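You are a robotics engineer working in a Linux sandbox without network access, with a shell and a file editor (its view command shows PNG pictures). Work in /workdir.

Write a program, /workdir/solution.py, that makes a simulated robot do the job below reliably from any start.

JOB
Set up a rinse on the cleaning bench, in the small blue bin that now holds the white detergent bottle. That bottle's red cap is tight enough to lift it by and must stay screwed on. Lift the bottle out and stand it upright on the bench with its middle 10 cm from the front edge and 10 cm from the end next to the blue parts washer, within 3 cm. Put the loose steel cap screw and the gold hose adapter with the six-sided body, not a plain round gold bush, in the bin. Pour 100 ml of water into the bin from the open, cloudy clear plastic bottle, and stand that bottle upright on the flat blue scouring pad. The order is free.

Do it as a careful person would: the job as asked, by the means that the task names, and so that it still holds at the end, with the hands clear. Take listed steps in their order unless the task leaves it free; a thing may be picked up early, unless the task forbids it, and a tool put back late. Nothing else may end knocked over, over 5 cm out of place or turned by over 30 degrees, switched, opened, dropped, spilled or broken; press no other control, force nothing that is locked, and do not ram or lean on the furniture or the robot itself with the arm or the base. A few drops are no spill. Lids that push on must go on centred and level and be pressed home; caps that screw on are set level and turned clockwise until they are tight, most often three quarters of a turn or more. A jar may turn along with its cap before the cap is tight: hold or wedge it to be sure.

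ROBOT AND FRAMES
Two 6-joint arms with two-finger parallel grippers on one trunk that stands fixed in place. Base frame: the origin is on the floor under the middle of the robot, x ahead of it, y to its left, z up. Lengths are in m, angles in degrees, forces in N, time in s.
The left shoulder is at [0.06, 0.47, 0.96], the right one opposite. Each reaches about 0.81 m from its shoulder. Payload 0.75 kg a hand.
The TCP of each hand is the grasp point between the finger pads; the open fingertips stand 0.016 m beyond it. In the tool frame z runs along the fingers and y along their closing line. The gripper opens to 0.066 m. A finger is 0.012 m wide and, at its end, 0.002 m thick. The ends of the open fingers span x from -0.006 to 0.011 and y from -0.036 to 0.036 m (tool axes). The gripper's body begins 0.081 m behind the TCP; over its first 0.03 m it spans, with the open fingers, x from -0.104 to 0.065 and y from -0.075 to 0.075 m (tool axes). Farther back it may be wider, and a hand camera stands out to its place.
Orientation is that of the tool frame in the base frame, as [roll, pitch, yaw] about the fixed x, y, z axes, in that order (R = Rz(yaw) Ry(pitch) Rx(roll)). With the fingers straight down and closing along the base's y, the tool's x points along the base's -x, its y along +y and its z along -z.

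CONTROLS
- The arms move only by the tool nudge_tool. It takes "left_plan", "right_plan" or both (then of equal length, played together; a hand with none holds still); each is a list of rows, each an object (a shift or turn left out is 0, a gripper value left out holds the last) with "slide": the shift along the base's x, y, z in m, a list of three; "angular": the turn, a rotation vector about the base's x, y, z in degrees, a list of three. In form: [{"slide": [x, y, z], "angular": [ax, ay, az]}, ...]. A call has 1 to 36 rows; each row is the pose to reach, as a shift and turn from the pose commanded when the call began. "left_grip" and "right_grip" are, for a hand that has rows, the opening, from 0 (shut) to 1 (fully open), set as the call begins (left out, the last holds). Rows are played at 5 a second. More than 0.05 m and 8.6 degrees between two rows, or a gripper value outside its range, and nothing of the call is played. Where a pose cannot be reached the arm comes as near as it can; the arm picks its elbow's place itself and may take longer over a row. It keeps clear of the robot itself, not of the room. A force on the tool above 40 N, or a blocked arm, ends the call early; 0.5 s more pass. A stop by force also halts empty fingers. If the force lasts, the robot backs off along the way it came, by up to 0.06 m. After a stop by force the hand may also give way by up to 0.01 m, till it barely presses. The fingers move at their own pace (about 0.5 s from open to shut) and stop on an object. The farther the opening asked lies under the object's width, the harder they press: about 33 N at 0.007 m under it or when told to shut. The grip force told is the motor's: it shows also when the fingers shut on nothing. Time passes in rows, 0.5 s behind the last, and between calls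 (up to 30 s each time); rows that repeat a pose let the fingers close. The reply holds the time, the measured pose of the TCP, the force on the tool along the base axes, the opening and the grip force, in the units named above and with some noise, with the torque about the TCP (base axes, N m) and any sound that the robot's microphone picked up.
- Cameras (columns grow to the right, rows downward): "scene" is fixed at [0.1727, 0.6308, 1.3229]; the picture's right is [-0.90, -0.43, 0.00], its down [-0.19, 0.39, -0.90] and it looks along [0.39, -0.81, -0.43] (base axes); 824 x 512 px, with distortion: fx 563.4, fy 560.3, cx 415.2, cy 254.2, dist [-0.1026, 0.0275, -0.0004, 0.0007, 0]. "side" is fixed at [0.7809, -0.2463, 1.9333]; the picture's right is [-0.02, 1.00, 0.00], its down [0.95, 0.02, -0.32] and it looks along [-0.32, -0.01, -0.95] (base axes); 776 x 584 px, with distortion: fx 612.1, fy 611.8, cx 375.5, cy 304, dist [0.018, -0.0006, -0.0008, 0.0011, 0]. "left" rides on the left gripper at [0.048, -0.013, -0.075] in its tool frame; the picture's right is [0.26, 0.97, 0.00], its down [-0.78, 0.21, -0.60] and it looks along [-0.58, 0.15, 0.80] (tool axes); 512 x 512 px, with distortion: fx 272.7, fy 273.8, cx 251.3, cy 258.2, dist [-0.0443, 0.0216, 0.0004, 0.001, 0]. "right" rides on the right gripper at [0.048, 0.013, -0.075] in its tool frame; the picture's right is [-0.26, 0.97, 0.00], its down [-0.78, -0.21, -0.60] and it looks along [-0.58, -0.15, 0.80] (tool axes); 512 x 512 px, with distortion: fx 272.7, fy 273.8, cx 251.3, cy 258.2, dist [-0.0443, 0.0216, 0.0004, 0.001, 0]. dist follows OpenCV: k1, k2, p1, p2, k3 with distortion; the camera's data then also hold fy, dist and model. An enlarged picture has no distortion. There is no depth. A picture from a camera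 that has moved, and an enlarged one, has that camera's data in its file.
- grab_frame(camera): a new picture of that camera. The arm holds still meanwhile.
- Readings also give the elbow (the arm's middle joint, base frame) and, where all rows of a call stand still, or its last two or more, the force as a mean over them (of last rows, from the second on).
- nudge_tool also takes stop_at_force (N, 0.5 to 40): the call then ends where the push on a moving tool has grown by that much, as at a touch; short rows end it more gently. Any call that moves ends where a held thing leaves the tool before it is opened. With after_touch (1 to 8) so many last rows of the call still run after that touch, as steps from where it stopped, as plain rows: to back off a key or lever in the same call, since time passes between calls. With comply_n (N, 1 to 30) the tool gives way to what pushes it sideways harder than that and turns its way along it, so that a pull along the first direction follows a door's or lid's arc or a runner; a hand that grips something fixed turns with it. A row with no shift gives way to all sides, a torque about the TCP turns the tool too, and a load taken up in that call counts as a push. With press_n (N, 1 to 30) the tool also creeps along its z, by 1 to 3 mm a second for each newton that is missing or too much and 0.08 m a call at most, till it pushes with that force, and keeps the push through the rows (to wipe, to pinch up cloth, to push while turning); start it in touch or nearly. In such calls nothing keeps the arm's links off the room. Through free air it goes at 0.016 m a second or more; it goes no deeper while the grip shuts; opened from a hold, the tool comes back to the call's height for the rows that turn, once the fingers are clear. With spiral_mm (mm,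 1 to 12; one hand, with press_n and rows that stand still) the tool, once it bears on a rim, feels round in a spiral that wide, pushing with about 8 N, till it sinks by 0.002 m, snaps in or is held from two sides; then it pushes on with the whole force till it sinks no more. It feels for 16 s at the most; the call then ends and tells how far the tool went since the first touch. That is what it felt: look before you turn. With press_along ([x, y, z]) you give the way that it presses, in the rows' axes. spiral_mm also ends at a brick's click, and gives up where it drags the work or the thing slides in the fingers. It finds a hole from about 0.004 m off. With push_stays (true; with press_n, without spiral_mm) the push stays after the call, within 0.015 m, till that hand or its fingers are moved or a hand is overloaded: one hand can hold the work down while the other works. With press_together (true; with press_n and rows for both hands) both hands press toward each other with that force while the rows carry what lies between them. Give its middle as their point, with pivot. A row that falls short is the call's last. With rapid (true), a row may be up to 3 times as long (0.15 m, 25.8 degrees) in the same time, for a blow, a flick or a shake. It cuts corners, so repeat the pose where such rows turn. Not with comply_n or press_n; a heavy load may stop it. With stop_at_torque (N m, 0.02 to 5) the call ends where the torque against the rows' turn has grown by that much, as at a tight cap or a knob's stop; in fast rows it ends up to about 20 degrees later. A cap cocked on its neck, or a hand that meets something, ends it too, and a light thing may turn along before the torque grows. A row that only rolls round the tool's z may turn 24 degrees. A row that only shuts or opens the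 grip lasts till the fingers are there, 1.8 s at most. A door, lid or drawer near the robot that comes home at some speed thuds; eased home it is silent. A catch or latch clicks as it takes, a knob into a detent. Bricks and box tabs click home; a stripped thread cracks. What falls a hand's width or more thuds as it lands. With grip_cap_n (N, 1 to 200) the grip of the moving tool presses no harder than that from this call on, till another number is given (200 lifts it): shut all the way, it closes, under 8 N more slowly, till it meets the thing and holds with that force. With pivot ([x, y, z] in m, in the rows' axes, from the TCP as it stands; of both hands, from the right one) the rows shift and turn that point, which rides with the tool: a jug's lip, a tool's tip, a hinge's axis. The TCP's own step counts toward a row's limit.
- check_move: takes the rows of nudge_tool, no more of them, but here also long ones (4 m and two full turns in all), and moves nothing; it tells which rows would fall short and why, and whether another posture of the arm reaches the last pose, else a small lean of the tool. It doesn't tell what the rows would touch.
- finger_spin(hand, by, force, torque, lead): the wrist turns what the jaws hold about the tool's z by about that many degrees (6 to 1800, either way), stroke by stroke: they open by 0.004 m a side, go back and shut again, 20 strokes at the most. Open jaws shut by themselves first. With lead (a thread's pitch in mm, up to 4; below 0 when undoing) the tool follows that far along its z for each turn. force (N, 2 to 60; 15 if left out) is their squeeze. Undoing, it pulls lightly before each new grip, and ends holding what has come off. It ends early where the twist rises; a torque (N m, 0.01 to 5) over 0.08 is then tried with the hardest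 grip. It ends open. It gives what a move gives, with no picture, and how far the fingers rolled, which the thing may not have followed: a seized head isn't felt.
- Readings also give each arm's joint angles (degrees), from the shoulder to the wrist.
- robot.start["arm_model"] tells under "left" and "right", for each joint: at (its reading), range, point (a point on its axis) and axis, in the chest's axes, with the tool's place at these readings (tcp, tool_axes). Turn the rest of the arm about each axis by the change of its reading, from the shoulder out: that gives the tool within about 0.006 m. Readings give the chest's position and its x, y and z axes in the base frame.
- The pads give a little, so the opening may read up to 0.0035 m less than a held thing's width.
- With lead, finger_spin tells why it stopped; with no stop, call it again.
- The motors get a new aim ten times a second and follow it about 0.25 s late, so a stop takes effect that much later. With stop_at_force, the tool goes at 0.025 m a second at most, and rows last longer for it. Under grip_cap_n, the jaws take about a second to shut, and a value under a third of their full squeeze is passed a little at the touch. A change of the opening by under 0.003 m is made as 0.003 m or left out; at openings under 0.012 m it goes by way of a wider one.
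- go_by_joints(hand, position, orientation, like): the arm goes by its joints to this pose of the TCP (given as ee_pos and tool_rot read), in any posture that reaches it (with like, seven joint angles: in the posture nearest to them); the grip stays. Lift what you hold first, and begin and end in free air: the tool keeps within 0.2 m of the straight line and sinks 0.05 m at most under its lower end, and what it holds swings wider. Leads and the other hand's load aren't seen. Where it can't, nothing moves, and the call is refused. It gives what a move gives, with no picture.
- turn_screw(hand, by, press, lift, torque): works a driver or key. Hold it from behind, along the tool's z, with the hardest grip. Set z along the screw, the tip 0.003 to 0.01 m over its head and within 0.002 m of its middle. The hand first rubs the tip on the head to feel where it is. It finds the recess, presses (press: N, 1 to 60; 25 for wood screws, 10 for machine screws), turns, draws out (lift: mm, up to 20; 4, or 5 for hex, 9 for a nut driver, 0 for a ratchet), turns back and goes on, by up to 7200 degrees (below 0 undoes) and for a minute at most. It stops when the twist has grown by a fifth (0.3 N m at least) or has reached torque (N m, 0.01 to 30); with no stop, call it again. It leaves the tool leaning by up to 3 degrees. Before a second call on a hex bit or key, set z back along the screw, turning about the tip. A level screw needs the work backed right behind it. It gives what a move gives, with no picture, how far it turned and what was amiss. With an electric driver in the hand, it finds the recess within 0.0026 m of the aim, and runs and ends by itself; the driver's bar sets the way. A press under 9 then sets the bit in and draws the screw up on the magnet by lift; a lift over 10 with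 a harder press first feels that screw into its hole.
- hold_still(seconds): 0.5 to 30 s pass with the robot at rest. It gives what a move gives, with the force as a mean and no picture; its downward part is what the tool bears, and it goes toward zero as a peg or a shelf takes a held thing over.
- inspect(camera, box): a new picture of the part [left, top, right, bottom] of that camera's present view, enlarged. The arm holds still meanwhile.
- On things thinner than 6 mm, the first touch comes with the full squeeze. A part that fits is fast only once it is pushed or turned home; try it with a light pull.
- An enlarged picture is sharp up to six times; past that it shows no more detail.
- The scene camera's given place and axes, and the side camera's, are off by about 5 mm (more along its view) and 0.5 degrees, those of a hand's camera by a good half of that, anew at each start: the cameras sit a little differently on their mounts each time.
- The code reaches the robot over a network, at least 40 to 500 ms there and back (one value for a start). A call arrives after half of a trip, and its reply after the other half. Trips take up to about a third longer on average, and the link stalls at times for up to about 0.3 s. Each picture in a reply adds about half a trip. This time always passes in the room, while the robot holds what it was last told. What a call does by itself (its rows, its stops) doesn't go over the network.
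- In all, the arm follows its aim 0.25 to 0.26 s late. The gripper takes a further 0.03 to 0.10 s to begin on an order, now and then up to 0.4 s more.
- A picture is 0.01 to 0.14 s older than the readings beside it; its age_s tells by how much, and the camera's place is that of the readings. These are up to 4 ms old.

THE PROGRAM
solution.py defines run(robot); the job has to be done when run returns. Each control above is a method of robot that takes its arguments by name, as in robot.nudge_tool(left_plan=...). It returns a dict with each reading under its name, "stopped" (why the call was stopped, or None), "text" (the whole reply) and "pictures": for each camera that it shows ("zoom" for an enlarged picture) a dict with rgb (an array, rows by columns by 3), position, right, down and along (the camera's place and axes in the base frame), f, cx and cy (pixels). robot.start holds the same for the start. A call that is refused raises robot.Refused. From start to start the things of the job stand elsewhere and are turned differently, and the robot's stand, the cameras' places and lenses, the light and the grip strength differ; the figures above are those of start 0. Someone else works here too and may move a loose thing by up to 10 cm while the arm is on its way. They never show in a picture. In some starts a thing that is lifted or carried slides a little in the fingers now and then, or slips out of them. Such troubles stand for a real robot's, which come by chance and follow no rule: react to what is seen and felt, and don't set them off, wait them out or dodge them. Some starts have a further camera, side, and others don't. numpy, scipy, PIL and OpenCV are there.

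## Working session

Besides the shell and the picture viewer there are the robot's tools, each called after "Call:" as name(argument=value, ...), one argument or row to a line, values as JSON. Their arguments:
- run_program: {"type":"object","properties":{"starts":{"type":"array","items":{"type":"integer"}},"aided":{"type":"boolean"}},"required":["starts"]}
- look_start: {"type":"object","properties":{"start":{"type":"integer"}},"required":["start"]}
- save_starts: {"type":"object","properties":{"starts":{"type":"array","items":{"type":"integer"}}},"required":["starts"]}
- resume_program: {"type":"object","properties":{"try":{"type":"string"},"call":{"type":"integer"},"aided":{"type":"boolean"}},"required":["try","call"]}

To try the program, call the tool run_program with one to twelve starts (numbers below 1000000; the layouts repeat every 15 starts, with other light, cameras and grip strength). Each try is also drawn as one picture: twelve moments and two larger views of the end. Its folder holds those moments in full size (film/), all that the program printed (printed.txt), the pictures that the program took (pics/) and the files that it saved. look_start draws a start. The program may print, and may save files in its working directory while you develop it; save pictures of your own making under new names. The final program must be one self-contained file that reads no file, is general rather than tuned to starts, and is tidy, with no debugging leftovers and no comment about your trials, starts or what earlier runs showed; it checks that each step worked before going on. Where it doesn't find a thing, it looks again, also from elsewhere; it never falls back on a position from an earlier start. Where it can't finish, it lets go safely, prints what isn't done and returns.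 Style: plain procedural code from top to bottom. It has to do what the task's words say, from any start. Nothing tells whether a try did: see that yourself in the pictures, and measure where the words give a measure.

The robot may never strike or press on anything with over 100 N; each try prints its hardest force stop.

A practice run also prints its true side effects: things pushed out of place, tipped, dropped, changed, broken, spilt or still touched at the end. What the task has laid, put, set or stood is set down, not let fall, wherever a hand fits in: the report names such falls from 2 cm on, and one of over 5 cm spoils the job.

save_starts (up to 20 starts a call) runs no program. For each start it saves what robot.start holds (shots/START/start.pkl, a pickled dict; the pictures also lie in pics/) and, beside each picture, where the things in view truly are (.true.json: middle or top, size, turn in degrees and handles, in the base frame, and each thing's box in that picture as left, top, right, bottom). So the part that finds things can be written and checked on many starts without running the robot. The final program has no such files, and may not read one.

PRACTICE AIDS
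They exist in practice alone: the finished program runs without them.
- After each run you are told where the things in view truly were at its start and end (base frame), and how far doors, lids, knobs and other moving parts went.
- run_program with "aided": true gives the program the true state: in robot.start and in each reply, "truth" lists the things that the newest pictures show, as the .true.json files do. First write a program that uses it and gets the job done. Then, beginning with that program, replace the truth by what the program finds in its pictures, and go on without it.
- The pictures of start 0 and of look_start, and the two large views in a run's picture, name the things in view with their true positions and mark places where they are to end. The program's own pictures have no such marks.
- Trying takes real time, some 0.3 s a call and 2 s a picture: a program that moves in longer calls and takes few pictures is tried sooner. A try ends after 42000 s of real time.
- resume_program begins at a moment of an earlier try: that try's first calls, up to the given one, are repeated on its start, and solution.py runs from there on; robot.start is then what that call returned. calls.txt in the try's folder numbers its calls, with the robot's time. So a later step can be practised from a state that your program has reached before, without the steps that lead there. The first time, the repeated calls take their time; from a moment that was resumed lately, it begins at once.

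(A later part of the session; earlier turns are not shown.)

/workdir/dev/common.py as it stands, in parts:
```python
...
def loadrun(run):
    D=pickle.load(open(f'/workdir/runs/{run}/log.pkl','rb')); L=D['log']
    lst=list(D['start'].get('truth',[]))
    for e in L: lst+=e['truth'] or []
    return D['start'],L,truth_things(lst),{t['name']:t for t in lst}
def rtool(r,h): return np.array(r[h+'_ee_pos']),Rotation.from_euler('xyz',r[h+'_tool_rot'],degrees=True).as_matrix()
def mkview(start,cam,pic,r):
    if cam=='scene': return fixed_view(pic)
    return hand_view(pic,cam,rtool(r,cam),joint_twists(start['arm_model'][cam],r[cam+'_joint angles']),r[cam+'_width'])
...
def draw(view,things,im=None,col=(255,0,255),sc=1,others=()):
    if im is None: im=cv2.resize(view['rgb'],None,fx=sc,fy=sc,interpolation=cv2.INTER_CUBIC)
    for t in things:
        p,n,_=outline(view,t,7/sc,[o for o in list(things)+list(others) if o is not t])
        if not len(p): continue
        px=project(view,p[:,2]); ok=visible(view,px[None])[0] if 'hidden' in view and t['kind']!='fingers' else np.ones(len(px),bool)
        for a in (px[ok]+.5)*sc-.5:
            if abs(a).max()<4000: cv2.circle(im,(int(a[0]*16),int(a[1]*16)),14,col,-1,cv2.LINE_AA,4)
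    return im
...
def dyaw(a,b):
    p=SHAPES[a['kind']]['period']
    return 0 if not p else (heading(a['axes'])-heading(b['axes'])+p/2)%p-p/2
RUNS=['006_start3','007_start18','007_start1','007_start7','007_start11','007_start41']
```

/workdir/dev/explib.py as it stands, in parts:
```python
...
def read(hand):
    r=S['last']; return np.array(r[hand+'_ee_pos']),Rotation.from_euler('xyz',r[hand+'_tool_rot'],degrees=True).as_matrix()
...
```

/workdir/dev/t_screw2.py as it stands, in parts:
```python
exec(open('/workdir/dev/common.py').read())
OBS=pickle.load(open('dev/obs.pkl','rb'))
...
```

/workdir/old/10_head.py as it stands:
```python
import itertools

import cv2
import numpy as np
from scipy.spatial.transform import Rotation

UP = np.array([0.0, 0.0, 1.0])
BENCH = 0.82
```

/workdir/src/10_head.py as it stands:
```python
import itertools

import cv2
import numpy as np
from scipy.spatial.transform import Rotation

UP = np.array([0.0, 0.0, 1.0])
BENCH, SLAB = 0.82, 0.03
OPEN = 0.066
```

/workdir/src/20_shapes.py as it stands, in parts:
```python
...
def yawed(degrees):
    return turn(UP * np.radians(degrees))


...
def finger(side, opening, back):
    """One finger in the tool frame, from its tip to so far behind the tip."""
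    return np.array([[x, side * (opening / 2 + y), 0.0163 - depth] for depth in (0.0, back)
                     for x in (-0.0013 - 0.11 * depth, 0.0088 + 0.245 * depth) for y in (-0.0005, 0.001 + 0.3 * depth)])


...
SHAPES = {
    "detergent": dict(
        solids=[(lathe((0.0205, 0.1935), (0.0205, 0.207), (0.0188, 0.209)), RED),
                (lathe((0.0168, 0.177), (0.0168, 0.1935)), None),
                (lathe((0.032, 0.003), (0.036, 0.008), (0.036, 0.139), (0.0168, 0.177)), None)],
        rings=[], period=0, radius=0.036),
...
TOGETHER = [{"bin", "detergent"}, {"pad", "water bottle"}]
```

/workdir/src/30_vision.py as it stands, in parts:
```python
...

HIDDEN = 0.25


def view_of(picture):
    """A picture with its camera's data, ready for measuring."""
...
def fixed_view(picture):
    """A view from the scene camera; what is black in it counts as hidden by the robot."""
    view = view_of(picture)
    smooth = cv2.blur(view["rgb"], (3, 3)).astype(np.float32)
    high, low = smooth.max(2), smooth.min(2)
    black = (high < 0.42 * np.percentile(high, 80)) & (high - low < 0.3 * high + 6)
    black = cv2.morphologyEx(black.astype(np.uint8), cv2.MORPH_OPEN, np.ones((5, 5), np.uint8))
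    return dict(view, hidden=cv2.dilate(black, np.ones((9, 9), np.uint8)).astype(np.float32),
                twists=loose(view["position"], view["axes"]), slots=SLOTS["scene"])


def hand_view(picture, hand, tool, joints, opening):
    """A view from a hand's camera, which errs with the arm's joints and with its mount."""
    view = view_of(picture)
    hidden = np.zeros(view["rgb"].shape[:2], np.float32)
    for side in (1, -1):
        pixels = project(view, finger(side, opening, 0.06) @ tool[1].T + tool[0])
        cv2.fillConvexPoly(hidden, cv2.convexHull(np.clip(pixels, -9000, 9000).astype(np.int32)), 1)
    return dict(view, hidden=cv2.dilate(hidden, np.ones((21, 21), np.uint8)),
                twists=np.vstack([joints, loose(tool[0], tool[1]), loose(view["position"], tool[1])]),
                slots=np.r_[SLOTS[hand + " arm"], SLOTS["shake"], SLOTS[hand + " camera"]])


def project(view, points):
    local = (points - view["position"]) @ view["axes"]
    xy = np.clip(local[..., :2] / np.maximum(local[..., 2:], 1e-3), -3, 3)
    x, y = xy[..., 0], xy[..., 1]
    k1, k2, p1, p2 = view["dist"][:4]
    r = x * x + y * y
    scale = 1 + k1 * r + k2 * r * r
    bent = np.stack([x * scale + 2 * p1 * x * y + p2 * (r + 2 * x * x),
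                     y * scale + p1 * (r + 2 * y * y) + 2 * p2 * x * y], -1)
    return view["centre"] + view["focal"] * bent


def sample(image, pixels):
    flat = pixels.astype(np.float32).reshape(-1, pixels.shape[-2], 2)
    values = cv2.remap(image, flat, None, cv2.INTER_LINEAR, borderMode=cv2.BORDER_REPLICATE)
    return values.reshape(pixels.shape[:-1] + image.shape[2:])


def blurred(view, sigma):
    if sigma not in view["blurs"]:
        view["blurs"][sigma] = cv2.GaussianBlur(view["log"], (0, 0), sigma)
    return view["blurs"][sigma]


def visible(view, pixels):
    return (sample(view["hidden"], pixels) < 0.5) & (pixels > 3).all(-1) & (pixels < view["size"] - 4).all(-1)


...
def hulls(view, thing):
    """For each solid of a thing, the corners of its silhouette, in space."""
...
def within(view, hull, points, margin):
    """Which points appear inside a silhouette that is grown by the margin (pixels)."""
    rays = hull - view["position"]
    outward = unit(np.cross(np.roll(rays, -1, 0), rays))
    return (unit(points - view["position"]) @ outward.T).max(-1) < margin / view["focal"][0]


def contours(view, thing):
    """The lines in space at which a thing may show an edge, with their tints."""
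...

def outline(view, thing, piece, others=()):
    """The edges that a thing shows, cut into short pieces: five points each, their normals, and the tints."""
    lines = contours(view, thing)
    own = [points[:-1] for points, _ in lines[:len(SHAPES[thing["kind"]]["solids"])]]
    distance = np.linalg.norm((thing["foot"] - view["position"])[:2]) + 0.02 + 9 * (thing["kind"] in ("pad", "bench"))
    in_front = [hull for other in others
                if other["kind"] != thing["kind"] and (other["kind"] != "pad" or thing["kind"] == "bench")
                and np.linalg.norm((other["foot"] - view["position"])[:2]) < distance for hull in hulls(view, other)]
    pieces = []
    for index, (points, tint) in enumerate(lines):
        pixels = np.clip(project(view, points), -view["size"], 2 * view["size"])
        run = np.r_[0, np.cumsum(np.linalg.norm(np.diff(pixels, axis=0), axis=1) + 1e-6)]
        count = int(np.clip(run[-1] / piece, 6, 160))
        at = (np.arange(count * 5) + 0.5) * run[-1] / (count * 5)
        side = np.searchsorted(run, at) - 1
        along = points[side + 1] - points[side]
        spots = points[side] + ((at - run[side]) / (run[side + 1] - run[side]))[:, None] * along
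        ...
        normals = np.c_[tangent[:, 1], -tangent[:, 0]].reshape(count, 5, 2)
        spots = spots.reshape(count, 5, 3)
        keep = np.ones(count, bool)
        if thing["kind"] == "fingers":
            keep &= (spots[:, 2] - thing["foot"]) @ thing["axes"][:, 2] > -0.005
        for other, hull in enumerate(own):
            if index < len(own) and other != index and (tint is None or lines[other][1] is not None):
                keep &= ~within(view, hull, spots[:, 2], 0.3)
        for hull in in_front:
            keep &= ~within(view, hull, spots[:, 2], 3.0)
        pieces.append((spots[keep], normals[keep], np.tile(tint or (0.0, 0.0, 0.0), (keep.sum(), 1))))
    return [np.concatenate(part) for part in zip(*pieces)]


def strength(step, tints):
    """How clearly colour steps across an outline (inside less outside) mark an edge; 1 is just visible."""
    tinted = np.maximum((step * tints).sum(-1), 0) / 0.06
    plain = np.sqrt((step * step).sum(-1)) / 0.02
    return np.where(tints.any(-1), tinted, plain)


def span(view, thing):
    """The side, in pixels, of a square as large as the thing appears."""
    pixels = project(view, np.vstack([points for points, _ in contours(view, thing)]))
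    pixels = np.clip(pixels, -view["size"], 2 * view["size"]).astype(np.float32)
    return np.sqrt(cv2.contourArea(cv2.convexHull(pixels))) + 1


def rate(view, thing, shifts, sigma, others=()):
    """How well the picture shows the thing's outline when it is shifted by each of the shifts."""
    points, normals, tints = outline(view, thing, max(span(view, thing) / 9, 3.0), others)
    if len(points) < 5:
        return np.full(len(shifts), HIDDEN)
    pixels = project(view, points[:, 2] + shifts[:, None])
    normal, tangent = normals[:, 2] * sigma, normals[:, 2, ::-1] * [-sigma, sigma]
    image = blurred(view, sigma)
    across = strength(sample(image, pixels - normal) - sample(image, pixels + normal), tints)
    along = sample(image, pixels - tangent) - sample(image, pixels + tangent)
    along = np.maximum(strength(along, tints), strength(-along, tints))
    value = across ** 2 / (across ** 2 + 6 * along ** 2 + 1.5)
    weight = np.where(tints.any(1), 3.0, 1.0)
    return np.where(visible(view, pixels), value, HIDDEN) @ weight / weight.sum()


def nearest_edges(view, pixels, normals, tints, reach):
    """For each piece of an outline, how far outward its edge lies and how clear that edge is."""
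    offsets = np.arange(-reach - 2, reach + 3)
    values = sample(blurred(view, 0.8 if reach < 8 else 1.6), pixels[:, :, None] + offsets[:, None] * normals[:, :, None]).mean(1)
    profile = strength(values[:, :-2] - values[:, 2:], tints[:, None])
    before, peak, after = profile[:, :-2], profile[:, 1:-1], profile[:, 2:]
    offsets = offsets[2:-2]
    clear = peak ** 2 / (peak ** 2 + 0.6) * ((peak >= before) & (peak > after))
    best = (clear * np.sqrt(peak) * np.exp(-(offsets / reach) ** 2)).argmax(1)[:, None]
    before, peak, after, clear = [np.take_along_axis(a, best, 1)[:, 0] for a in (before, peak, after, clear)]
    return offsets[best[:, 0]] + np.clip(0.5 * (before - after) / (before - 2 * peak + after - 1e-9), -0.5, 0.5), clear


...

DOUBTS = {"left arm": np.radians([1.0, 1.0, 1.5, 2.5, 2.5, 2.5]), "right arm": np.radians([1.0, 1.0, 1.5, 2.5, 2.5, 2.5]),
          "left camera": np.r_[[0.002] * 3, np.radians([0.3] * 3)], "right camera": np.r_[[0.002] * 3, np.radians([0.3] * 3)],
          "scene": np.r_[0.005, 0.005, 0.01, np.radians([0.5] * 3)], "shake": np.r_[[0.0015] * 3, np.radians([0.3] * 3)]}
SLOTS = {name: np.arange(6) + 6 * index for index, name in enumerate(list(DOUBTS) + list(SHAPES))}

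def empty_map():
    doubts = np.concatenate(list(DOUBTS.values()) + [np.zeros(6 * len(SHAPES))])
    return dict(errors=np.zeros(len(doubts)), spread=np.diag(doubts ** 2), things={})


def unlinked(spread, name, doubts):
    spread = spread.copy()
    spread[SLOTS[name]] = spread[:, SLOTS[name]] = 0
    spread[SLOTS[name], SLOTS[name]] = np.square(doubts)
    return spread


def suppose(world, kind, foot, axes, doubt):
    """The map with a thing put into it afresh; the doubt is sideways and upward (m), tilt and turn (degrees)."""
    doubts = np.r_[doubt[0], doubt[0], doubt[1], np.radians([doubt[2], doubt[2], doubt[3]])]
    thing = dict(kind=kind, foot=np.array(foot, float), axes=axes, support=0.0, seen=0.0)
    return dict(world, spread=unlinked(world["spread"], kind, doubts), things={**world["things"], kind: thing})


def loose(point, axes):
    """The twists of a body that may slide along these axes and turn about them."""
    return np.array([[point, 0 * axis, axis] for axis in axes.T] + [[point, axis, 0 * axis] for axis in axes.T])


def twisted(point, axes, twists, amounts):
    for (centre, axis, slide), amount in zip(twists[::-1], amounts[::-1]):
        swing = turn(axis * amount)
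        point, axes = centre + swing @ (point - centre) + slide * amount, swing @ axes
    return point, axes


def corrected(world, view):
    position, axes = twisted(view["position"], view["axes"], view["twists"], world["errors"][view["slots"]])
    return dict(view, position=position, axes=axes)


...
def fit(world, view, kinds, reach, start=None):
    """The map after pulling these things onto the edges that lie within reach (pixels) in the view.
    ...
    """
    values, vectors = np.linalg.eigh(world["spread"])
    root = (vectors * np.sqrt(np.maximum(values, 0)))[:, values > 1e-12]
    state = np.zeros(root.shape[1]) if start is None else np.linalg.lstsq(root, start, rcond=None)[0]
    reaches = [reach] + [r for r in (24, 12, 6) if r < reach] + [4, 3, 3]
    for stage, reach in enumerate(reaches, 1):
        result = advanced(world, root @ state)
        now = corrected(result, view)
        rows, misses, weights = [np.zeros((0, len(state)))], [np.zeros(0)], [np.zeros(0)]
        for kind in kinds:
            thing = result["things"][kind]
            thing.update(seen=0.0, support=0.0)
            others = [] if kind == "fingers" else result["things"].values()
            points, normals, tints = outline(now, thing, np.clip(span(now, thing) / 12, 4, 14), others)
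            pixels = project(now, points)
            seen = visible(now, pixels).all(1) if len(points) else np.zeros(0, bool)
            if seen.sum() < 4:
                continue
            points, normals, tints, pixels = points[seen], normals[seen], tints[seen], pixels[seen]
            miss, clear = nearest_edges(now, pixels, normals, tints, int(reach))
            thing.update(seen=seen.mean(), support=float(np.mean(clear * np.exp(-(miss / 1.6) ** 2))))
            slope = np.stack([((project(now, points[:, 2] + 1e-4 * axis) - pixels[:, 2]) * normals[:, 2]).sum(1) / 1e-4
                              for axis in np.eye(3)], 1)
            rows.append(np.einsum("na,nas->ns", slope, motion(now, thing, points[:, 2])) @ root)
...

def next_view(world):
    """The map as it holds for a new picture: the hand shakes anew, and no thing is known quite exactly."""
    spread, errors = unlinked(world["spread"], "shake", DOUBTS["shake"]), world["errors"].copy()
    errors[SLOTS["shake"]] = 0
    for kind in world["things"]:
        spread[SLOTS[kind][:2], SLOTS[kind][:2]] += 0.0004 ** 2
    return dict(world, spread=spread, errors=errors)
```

View /workdir/dev/m1.png

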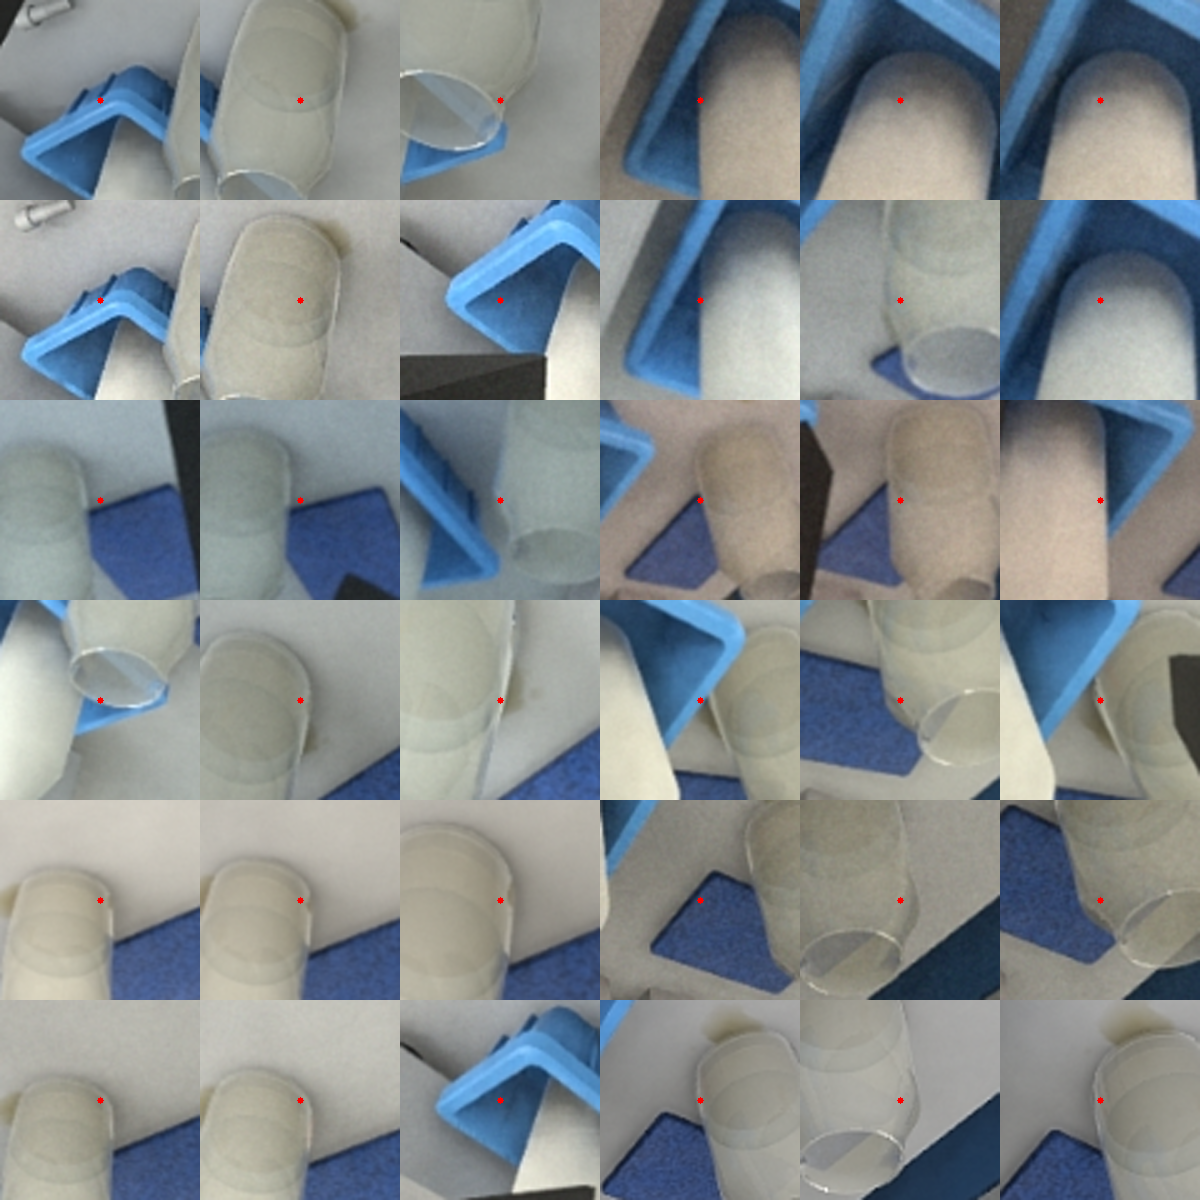

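```bash
cd /workdir; python - <<'E'
s=open('src/30_vision.py').read()
s=s.replace('''HIDDEN = 0.25


''','')
s=s.replace('''    return dict(view, hidden=cv2.dilate(black, np.ones((9, 9), np.uint8)).astype(np.float32),
                twists=loose(view["position"], view["axes"]), slots=SLOTS["scene"])''','''    return dict(view, camera="scene", free=FAR * (1 - cv2.dilate(black, np.ones((9, 9), np.uint8)).astype(np.float32)),
                twists=loose(view["position"], view["axes"]), slots=SLOTS["scene"])''')
a=s.index('    hidden = np.zeros(view["rgb"]'); b=s.index('def project(')
s=s[:a]+'''    free = np.full(view["rgb"].shape[:2], FAR, np.float32)
    for side in (1, -1):
        paint(view, free, finger(side, opening, 0.06) @ tool[1].T + tool[0], 0.0, 0.036)
    return dict(view, camera=hand, free=free, twists=np.vstack([joints, loose(view["position"], tool[1])]),
                slots=np.r_[SLOTS[hand + " arm"], SLOTS[hand + " camera"]])


def paint(view, image, points, value, margin):
    """Fill the convex outline of the points, grown by the margin (radians)."""
    hull = cv2.convexHull(np.clip(project(view, points), -9000, 9000).astype(np.int32))
    cv2.fillConvexPoly(image, hull, value)
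    cv2.polylines(image, [hull], True, value, int(2 * margin * view["focal"][0]) + 1)


def distance(view, thing):
    return float(np.linalg.norm((thing["foot"] - view["position"])[:2]))


def furnished(view, things):
    """The view, knowing how far each pixel is free of these things."""
    free = np.full_like(view["free"], FAR)
    for thing in sorted(things, key=lambda thing: -distance(view, thing)):
        for hull in hulls(view, thing):
            if ((hull - view["position"]) @ view["axes"][:, 2] > 0).any():
                paint(view, free, hull, FAR / 2 if thing["kind"] == "pad" else distance(view, thing), 0.008)
    return dict(view, free=np.minimum(free, view["free"]))


'''+s[b:]
s=s.replace('''def visible(view, pixels):
    return (sample(view["hidden"], pixels) < 0.5) & (pixels > 3).all(-1) & (pixels < view["size"] - 4).all(-1)''','''def visible(view, thing, pixels):
    """At which pixels nothing hides the thing; whatever is flat needs the bare bench."""
    need = {"screw": FAR - 1, "bench": FAR - 1, "pad": FAR / 4}.get(thing["kind"], distance(view, thing) + 0.02)
    return (sample(view["free"], pixels) > need) & (pixels > 3).all(-1) & (pixels < view["size"] - 4).all(-1)''')
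a=s.index('def outline('); b=s.index('    pieces = []')
s=s[:a]+'''def outline(view, thing, piece):
    """The edges that a thing shows, cut into short pieces: five points each, their normals, and the tints."""
    lines = contours(view, thing)
    own = [points[:-1] for points, _ in lines[:len(SHAPES[thing["kind"]]["solids"])]]
'''+s[b:]
s=s.replace('''        for hull in in_front:
            keep &= ~within(view, hull, spots[:, 2], 3.0)
''','')
a=s.index('def rate('); b=s.index('def nearest_edges(')
s=s[:a]+'''def blur_for(view, thing):
    return float(2 ** np.clip(np.round(np.log2(span(view, thing) / 40)), 0, 1 if thing["kind"] == "bench" else 3))


def rate(view, thing, shifts, sigma):
    """The evidence for the thing, shifted by each of the shifts: up to 1, and 0 where it is hidden."""
    points, normals, tints = outline(view, thing, np.clip(span(view, thing) / 7, 3.0, 25.0))
    pixels, normals = project(view, points[:, 2] + shifts[:, None]), normals[:, 2]
    seen = visible(view, thing, pixels)
    if thing["kind"] == "screw":
        return np.where(seen, shadow_line(view, thing, pixels, normals), 0).mean(1)
    image, normal, tangent = blurred(view, sigma), normals * sigma, normals[:, ::-1] * [-sigma, sigma]
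    across = strength(sample(image, pixels - normal) - sample(image, pixels + normal), tints)
    along = sample(image, pixels - tangent) - sample(image, pixels + tangent)
    along = np.maximum(strength(along, tints), strength(-along, tints))
    weight = np.where(tints.any(1), 3.0, 1.0)
    return np.where(seen, across ** 2 / (across ** 2 + 6 * along ** 2 + 1.5) - 0.25, 0) @ weight / weight.sum() / 0.75


def shadow_line(view, thing, pixels, normals):
    """Steel is as grey as the bench: it shows by a dark line round it, with even grey on both sides."""
    millimetre = view["focal"][0] / np.linalg.norm(thing["foot"] - view["position"]) / 1000
    image = blurred(view, float(2 ** np.clip(np.round(np.log2(1.2 * millimetre)), 0, 3)))
    inside, line, outside = [sample(image, pixels + normals * millimetre * offset) for offset in (-5, 0.5, 12)]
    depth = np.minimum(inside.mean(-1), outside.mean(-1)) - line.mean(-1)
    grey = np.median(outside, 1, keepdims=True)
    tinge = inside - grey - (inside - grey).mean(-1, keepdims=True)
    return np.clip(depth / (0.04 + np.abs(outside - grey).mean(-1) + 0.5 * np.abs(tinge).sum(-1)), -0.5, 1)


'''+s[b:]
s=s.replace(''',
          "scene": np.r_[0.005, 0.005, 0.01, np.radians([0.5] * 3)], "shake": np.r_[[0.0015] * 3, np.radians([0.3] * 3)]}''',''',
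          "scene": np.r_[0.005, 0.005, 0.01, np.radians([0.5] * 3)]}''')
s=s.replace("np.radians([1.0, 1.0, 1.5, 2.5, 2.5, 2.5])","np.radians([1.0, 1.0, 1.2, 2.5, 2.0, 3.0])")
a=s.index('def unlinked('); b=s.index('def loose(')
s=s[:a]+'''def suppose(world, kind, foot, axes, doubt):
    """The map with a thing put into it afresh; the doubt is sideways and upward (m), tilt and turn (degrees)."""
    spread, slots = world["spread"].copy(), SLOTS[kind]
    spread[slots] = spread[:, slots] = 0
    spread[slots, slots] = np.r_[doubt[0], doubt[0], doubt[1], np.radians([doubt[2], doubt[2], doubt[3]])] ** 2
    thing = dict(kind=kind, foot=np.array(foot, float), axes=axes, support=0.0, seen=0.0)
    return dict(world, spread=spread, things={**world["things"], kind: thing})


def forget(world, kind):
    return dict(world, things={name: thing for name, thing in world["things"].items() if name != kind})


def others(world, kind):
    return [thing for name, thing in world["things"].items() if name != kind and kind != "fingers"]


'''+s[b:]
s=s.replace('''        rows, misses, weights = [np.zeros((0, len(state)))]''','''        if stage in (1, len(reaches) - 2):
            scenes = {kind: furnished(now, others(result, kind)) for kind in kinds}
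        rows, misses, weights = [np.zeros((0, len(state)))]''')
s=s.replace('''            others = [] if kind == "fingers" else result["things"].values()
''','').replace("np.clip(span(now, thing) / 12, 4, 14), others)","np.clip(span(now, thing) / 12, 4, 14))")
s=s.replace("seen = visible(now, pixels).all(1) if len(points) else np.zeros(0, bool)","seen = visible(scenes[kind], thing, pixels).all(1)")
a=s.index('def next_view(')
s=s[:a]+'''def next_view(world, view):
    """The map as it holds for a new picture: the joints have a little play, and no thing is known quite exactly."""
    play = np.zeros(len(world["errors"]))
    play[SLOTS.get(view["camera"] + " arm", [])] = np.radians(0.12)
    for kind in world["things"]:
        play[SLOTS[kind][:2]] = 0.0003
    return dict(world, spread=world["spread"] + np.diag(play ** 2))
'''
open('src/30_vision.py','w').write(s)
s=open('src/10_head.py').read()
s=s.replace("OPEN = 0.066\n","OPEN = 0.066\nFAR = 20.0\n")
open('src/10_head.py','w').write(s)
s=open('dev/common.py').read()
s=s.replace("outline(view,t,7/sc,[o for o in list(things)+list(others) if o is not t])","outline(view,t,7/sc)").replace("ok=visible(view,px[None])[0] if 'hidden' in view and t['kind']!='fingers'","ok=visible(furnished(view,[o for o in things if o is not t]),t,px[None])[0] if 'free' in view and t['kind']!='fingers'")
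open('dev/common.py','w').write(s)
E
cat > src/35_find.py <<'E'


# ------------------------------------------------------------------ finding things

def grid(low, high, step):
    counts = np.maximum(np.ceil((np.array(high) - low) / step), 1).astype(int)
    axes = [a + (np.arange(n) + 0.5) * (b - a) / n for a, b, n in zip(low, high, counts)]
    return np.stack(np.meshgrid(*axes, indexing="ij"), -1).reshape(-1, len(axes))


def faces(view, point):
    return (point - view["position"]) @ view["axes"][:, 2] > 0.03 and np.abs(project(view, point) / view["size"] - 0.5).max() < 0.8


def evidence(world, view, kind):
    """How much the picture speaks for the thing where the map has it."""
    camera, thing = furnished(corrected(world, view), others(world, kind)), world["things"][kind]
    return float(rate(camera, thing, np.zeros((1, 3)), max(blur_for(camera, thing) / 2, 1.0))[0])


def search(world, views, kind, low, high):
    """Look for a thing on the bench within a rectangle. Returns the map with the best find, and the summed evidence."""
    period = SHAPES[kind]["period"]
    apart = [thing for thing in others(world, kind) if "bench" not in (kind, thing["kind"]) and {kind, thing["kind"]} not in TOGETHER]
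    cameras = [furnished(corrected(world, view), others(world, kind)) for view in views]
    tiles = grid(low, high, 0.09)
    half = tiles[0] - low
    trials = []
    for tile, yaw in itertools.product(tiles, np.arange(0, period or 1, 10 if period == 180 else 20)):
        thing = dict(kind=kind, foot=np.r_[tile, BENCH], axes=yawed(yaw))
        facing = [(view, blur_for(view, thing)) for view in cameras if kind == "bench" or faces(view, thing["foot"] + 0.02 * UP)]
        if not facing:
            continue
        step = np.mean([1.6 * blur * np.linalg.norm(thing["foot"] - view["position"]) / view["focal"][0] for view, blur in facing])
        shifts = grid(np.r_[-half, 0], np.r_[half, 0], max(step, 0.0025))
        scores = sum(rate(view, thing, shifts, blur) for view, blur in facing)
        for other in apart:
            gap = np.linalg.norm((thing["foot"] + shifts - other["foot"])[:, :2], axis=1)
            scores[gap < SHAPES[kind]["radius"] + SHAPES[other["kind"]]["radius"]] = -1
        trials.append((scores.max(), thing["foot"] + shifts[scores.argmax()], thing["axes"]))
    finds, tried = [(world, 0.0)], []
    for _, foot, axes in sorted(trials, key=lambda trial: -trial[0]):
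        if len(tried) < 5 and sum(np.linalg.norm(foot - earlier) < 0.012 for earlier in tried) < 2:
            tried.append(foot)
            trial, score = suppose(world, kind, foot, axes, [0.03, 0.0005, 0.1, 10 if period else 1]), 0.0
            for view in views:
                trial = fit(next_view(trial, view), view, [kind], max(4 * blur_for(view, trial["things"][kind]), 6))
                score += evidence(trial, view, kind)
            finds.append((trial, score))
    return max(finds, key=lambda find: find[1])


def track(world, view, reach=10):
    """The map after a new picture, the things that it confirms, and those that it should show but does not."""
    world, kinds, missed = next_view(world, view), list(world["things"]), []
    starts = [np.zeros(len(world["errors"]))]
    slots = SLOTS.get(view["camera"] + " arm")
    if slots is not None and world["spread"][slots[3], slots[3]] > np.radians(2) ** 2:
        starts += [sign * 0.06 * (np.arange(len(starts[0])) == slot) for slot in slots[3:] for sign in (1, -1)]
        reach = 24
    while True:
        trial = max((fit(world, view, kinds, reach, start) for start in starts),
                    key=lambda trial: sum(trial["things"][kind]["support"] * trial["things"][kind]["seen"] for kind in kinds))
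        seen = {kind: trial["things"][kind]["seen"] for kind in kinds}
        doubtful = [kind for kind in kinds if seen[kind] > 0 and evidence(trial, view, kind) < 0.2 * seen[kind]]
        if not doubtful:
            return trial, [kind for kind in kinds if seen[kind] > 0.15], missed
        kinds = [kind for kind in kinds if kind not in doubtful]
        missed += [kind for kind in doubtful if seen[kind] > 0.4]


def fit_mount(world, view, tool, pictures):
    """Find how a hand's camera sits, from its open fingers; the brightest of several pictures shows them best."""
    view = dict(view, log=np.log(np.max(pictures, 0).astype(np.float32) + 12), blurs={}, free=np.full_like(view["free"], FAR),
                twists=view["twists"][6:], slots=view["slots"][6:])
    trial = fit(suppose(world, "fingers", *tool, [0, 0, 0, 0]), view, ["fingers"], 24)
    return forget(trial, "fingers") if trial["things"]["fingers"]["support"] > 0.55 else world


def zone(world, kind):
    """The rectangle in which a thing can be."""
    things = world["things"]
    if kind == "bench":
        return np.array([0.2, 0.08]), np.array([0.44, 0.42])
    if kind == "bin" and "detergent" in things and len(things) == 1:
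        return things["detergent"]["foot"][:2] - 0.045, things["detergent"]["foot"][:2] + 0.045
    if "bench" in things:
        return things["bench"]["foot"][:2] + [0.0, -0.47], things["bench"]["foot"][:2] + [0.5, 0.0]
    return np.array([0.26, -0.28]), np.array([0.8, 0.35])


def build_map(world, views):
    """Find the coloured things picture by picture, which corrects the cameras, then the faint ones in all at once."""
    for view in views:
        world = track(world, view)[0]
        for kind in ("detergent", "bin", "adapter", "pad"):
            if kind not in world["things"]:
                trial, score = search(world, [view], kind, *zone(world, kind))
                world = trial if score > 0.5 else world
    for kind in ("bench", "detergent", "bin", "pad", "adapter", "water bottle", "screw"):
        if kind not in world["things"]:
            trial, score = search(world, views, kind, *zone(world, kind))
            world = trial if score > 0.9 else world
    return world
E
cat > dev/t_map.py <<'E'
exec(open('/workdir/dev/common.py').read())
_s=search; LOG=[]
def search(w,views,k,lo,hi):
    r=_s(w,views,k,lo,hi); LOG.append('%s%d %.2f'%(k[:3],len(views),r[1])); return r
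_t=track
def track(w,v,reach=10):
    r=_t(w,v,reach)
    if r[2]: LOG.append('MISS'+str(r[2]))
    return r
for run in RUNS[int(sys.argv[1])::2]:
    start,L,T,_=loadrun(run); w=empty_map(); t0=time.time(); LOG.clear()
    V={i:mkview(start,L[i]['cam'],L[i]['pic'],L[i]['read']) for i in (0,2,3,4,5,6,7)}
    for h,I in (('left',(2,3,4)),('right',(5,6,7))): w=fit_mount(w,V[I[0]],rtool(L[I[0]]['read'],h),[V[i]['rgb'] for i in I])
    w=build_map(w,[V[i] for i in (5,6,7,3,2,4)])
    print(run,'%.0fs'%(time.time()-t0),' '.join(LOG)); print('    ',' | '.join('%s (%d,%d) %d'%(k[:3],*((t['foot']-T[k]['foot'])[:2]*1000),dyaw(t,T[k])) for k,t in w['things'].items()),flush=True)
E
(python dev/t_map.py 0 > /tmp/a.txt 2>&1 &  python dev/t_map.py 1 > /tmp/b.txt 2>&1; wait); cat /tmp/a.txt /tmp/b.txt
```

```text
006_start3 31s det1 0.82 bin1 0.68 ada1 0.70 pad1 0.28 pad1 0.48 pad1 0.31 pad1 0.91 ben6 2.27 wat6 2.67 scr6 2.21
     det (5,-1) 0 | bin (4,0) 0 | ada (5,1) 0 | pad (8,0) 0 | ben (5,1) 0 | wat (5,-1) 0 | scr (3,-1) 4
007_start1 43s det1 0.79 bin1 0.50 ada1 0.70 pad1 0.36 bin1 0.45 pad1 0.23 bin1 0.36 pad1 0.37 bin1 0.67 pad1 0.43 pad1 0.40 pad1 0.63 ben6 3.39 wat6 2.92 scr6 1.52
     det (1,0) 0 | ada (0,1) -5 | bin (0,2) 0 | pad (4,0) 0 | ben (-2,0) 0 | wat (-1,1) 0 | scr (-3,1) -3
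007_start11 31s det1 0.81 bin1 0.68 ada1 0.75 pad1 0.44 pad1 0.24 pad1 0.52 ben6 2.50 wat6 3.20 scr6 2.52
     det (0,-4) 0 | bin (0,-4) 0 | ada (2,-1) 0 | pad (5,-4) -1 | ben (3,0) 0 | wat (2,-1) 0 | scr (0,3) 0
007_start18 30s det1 0.83 bin1 0.64 ada1 0.72 pad1 0.30 pad1 0.47 pad1 0.32 pad1 0.91 ben6 2.20 wat6 2.78 scr6 1.46
     det (4,0) 0 | bin (4,0) 0 | ada (5,2) -3 | pad (8,0) 0 | ben (4,2) 0 | wat (3,1) 0 | scr (0,3) 5
007_start7 32s det1 0.87 bin1 0.74 ada1 0.78 pad1 0.29 pad1 0.37 pad1 0.30 pad1 0.88 ben6 2.42 wat6 2.45 scr6 1.40
     det (3,1) 0 | bin (4,2) 0 | ada (5,3) 2 | pad (9,2) 0 | ben (3,-2) 0 | wat (1,0) 0 | scr (3,3) -8
007_start41 32s det1 0.79 bin1 0.70 ada1 0.75 pad1 0.44 pad1 0.24 pad1 0.49 pad1 0.68 ben6 2.32 wat6 3.25 scr6 1.61
     det (1,-4) 0 | bin (2,-3) 0 | ada (4,-1) 0 | pad (8,-5) -1 | ben (4,0) 0 | wat (2,-2) 0 | scr (0,1) -8
```

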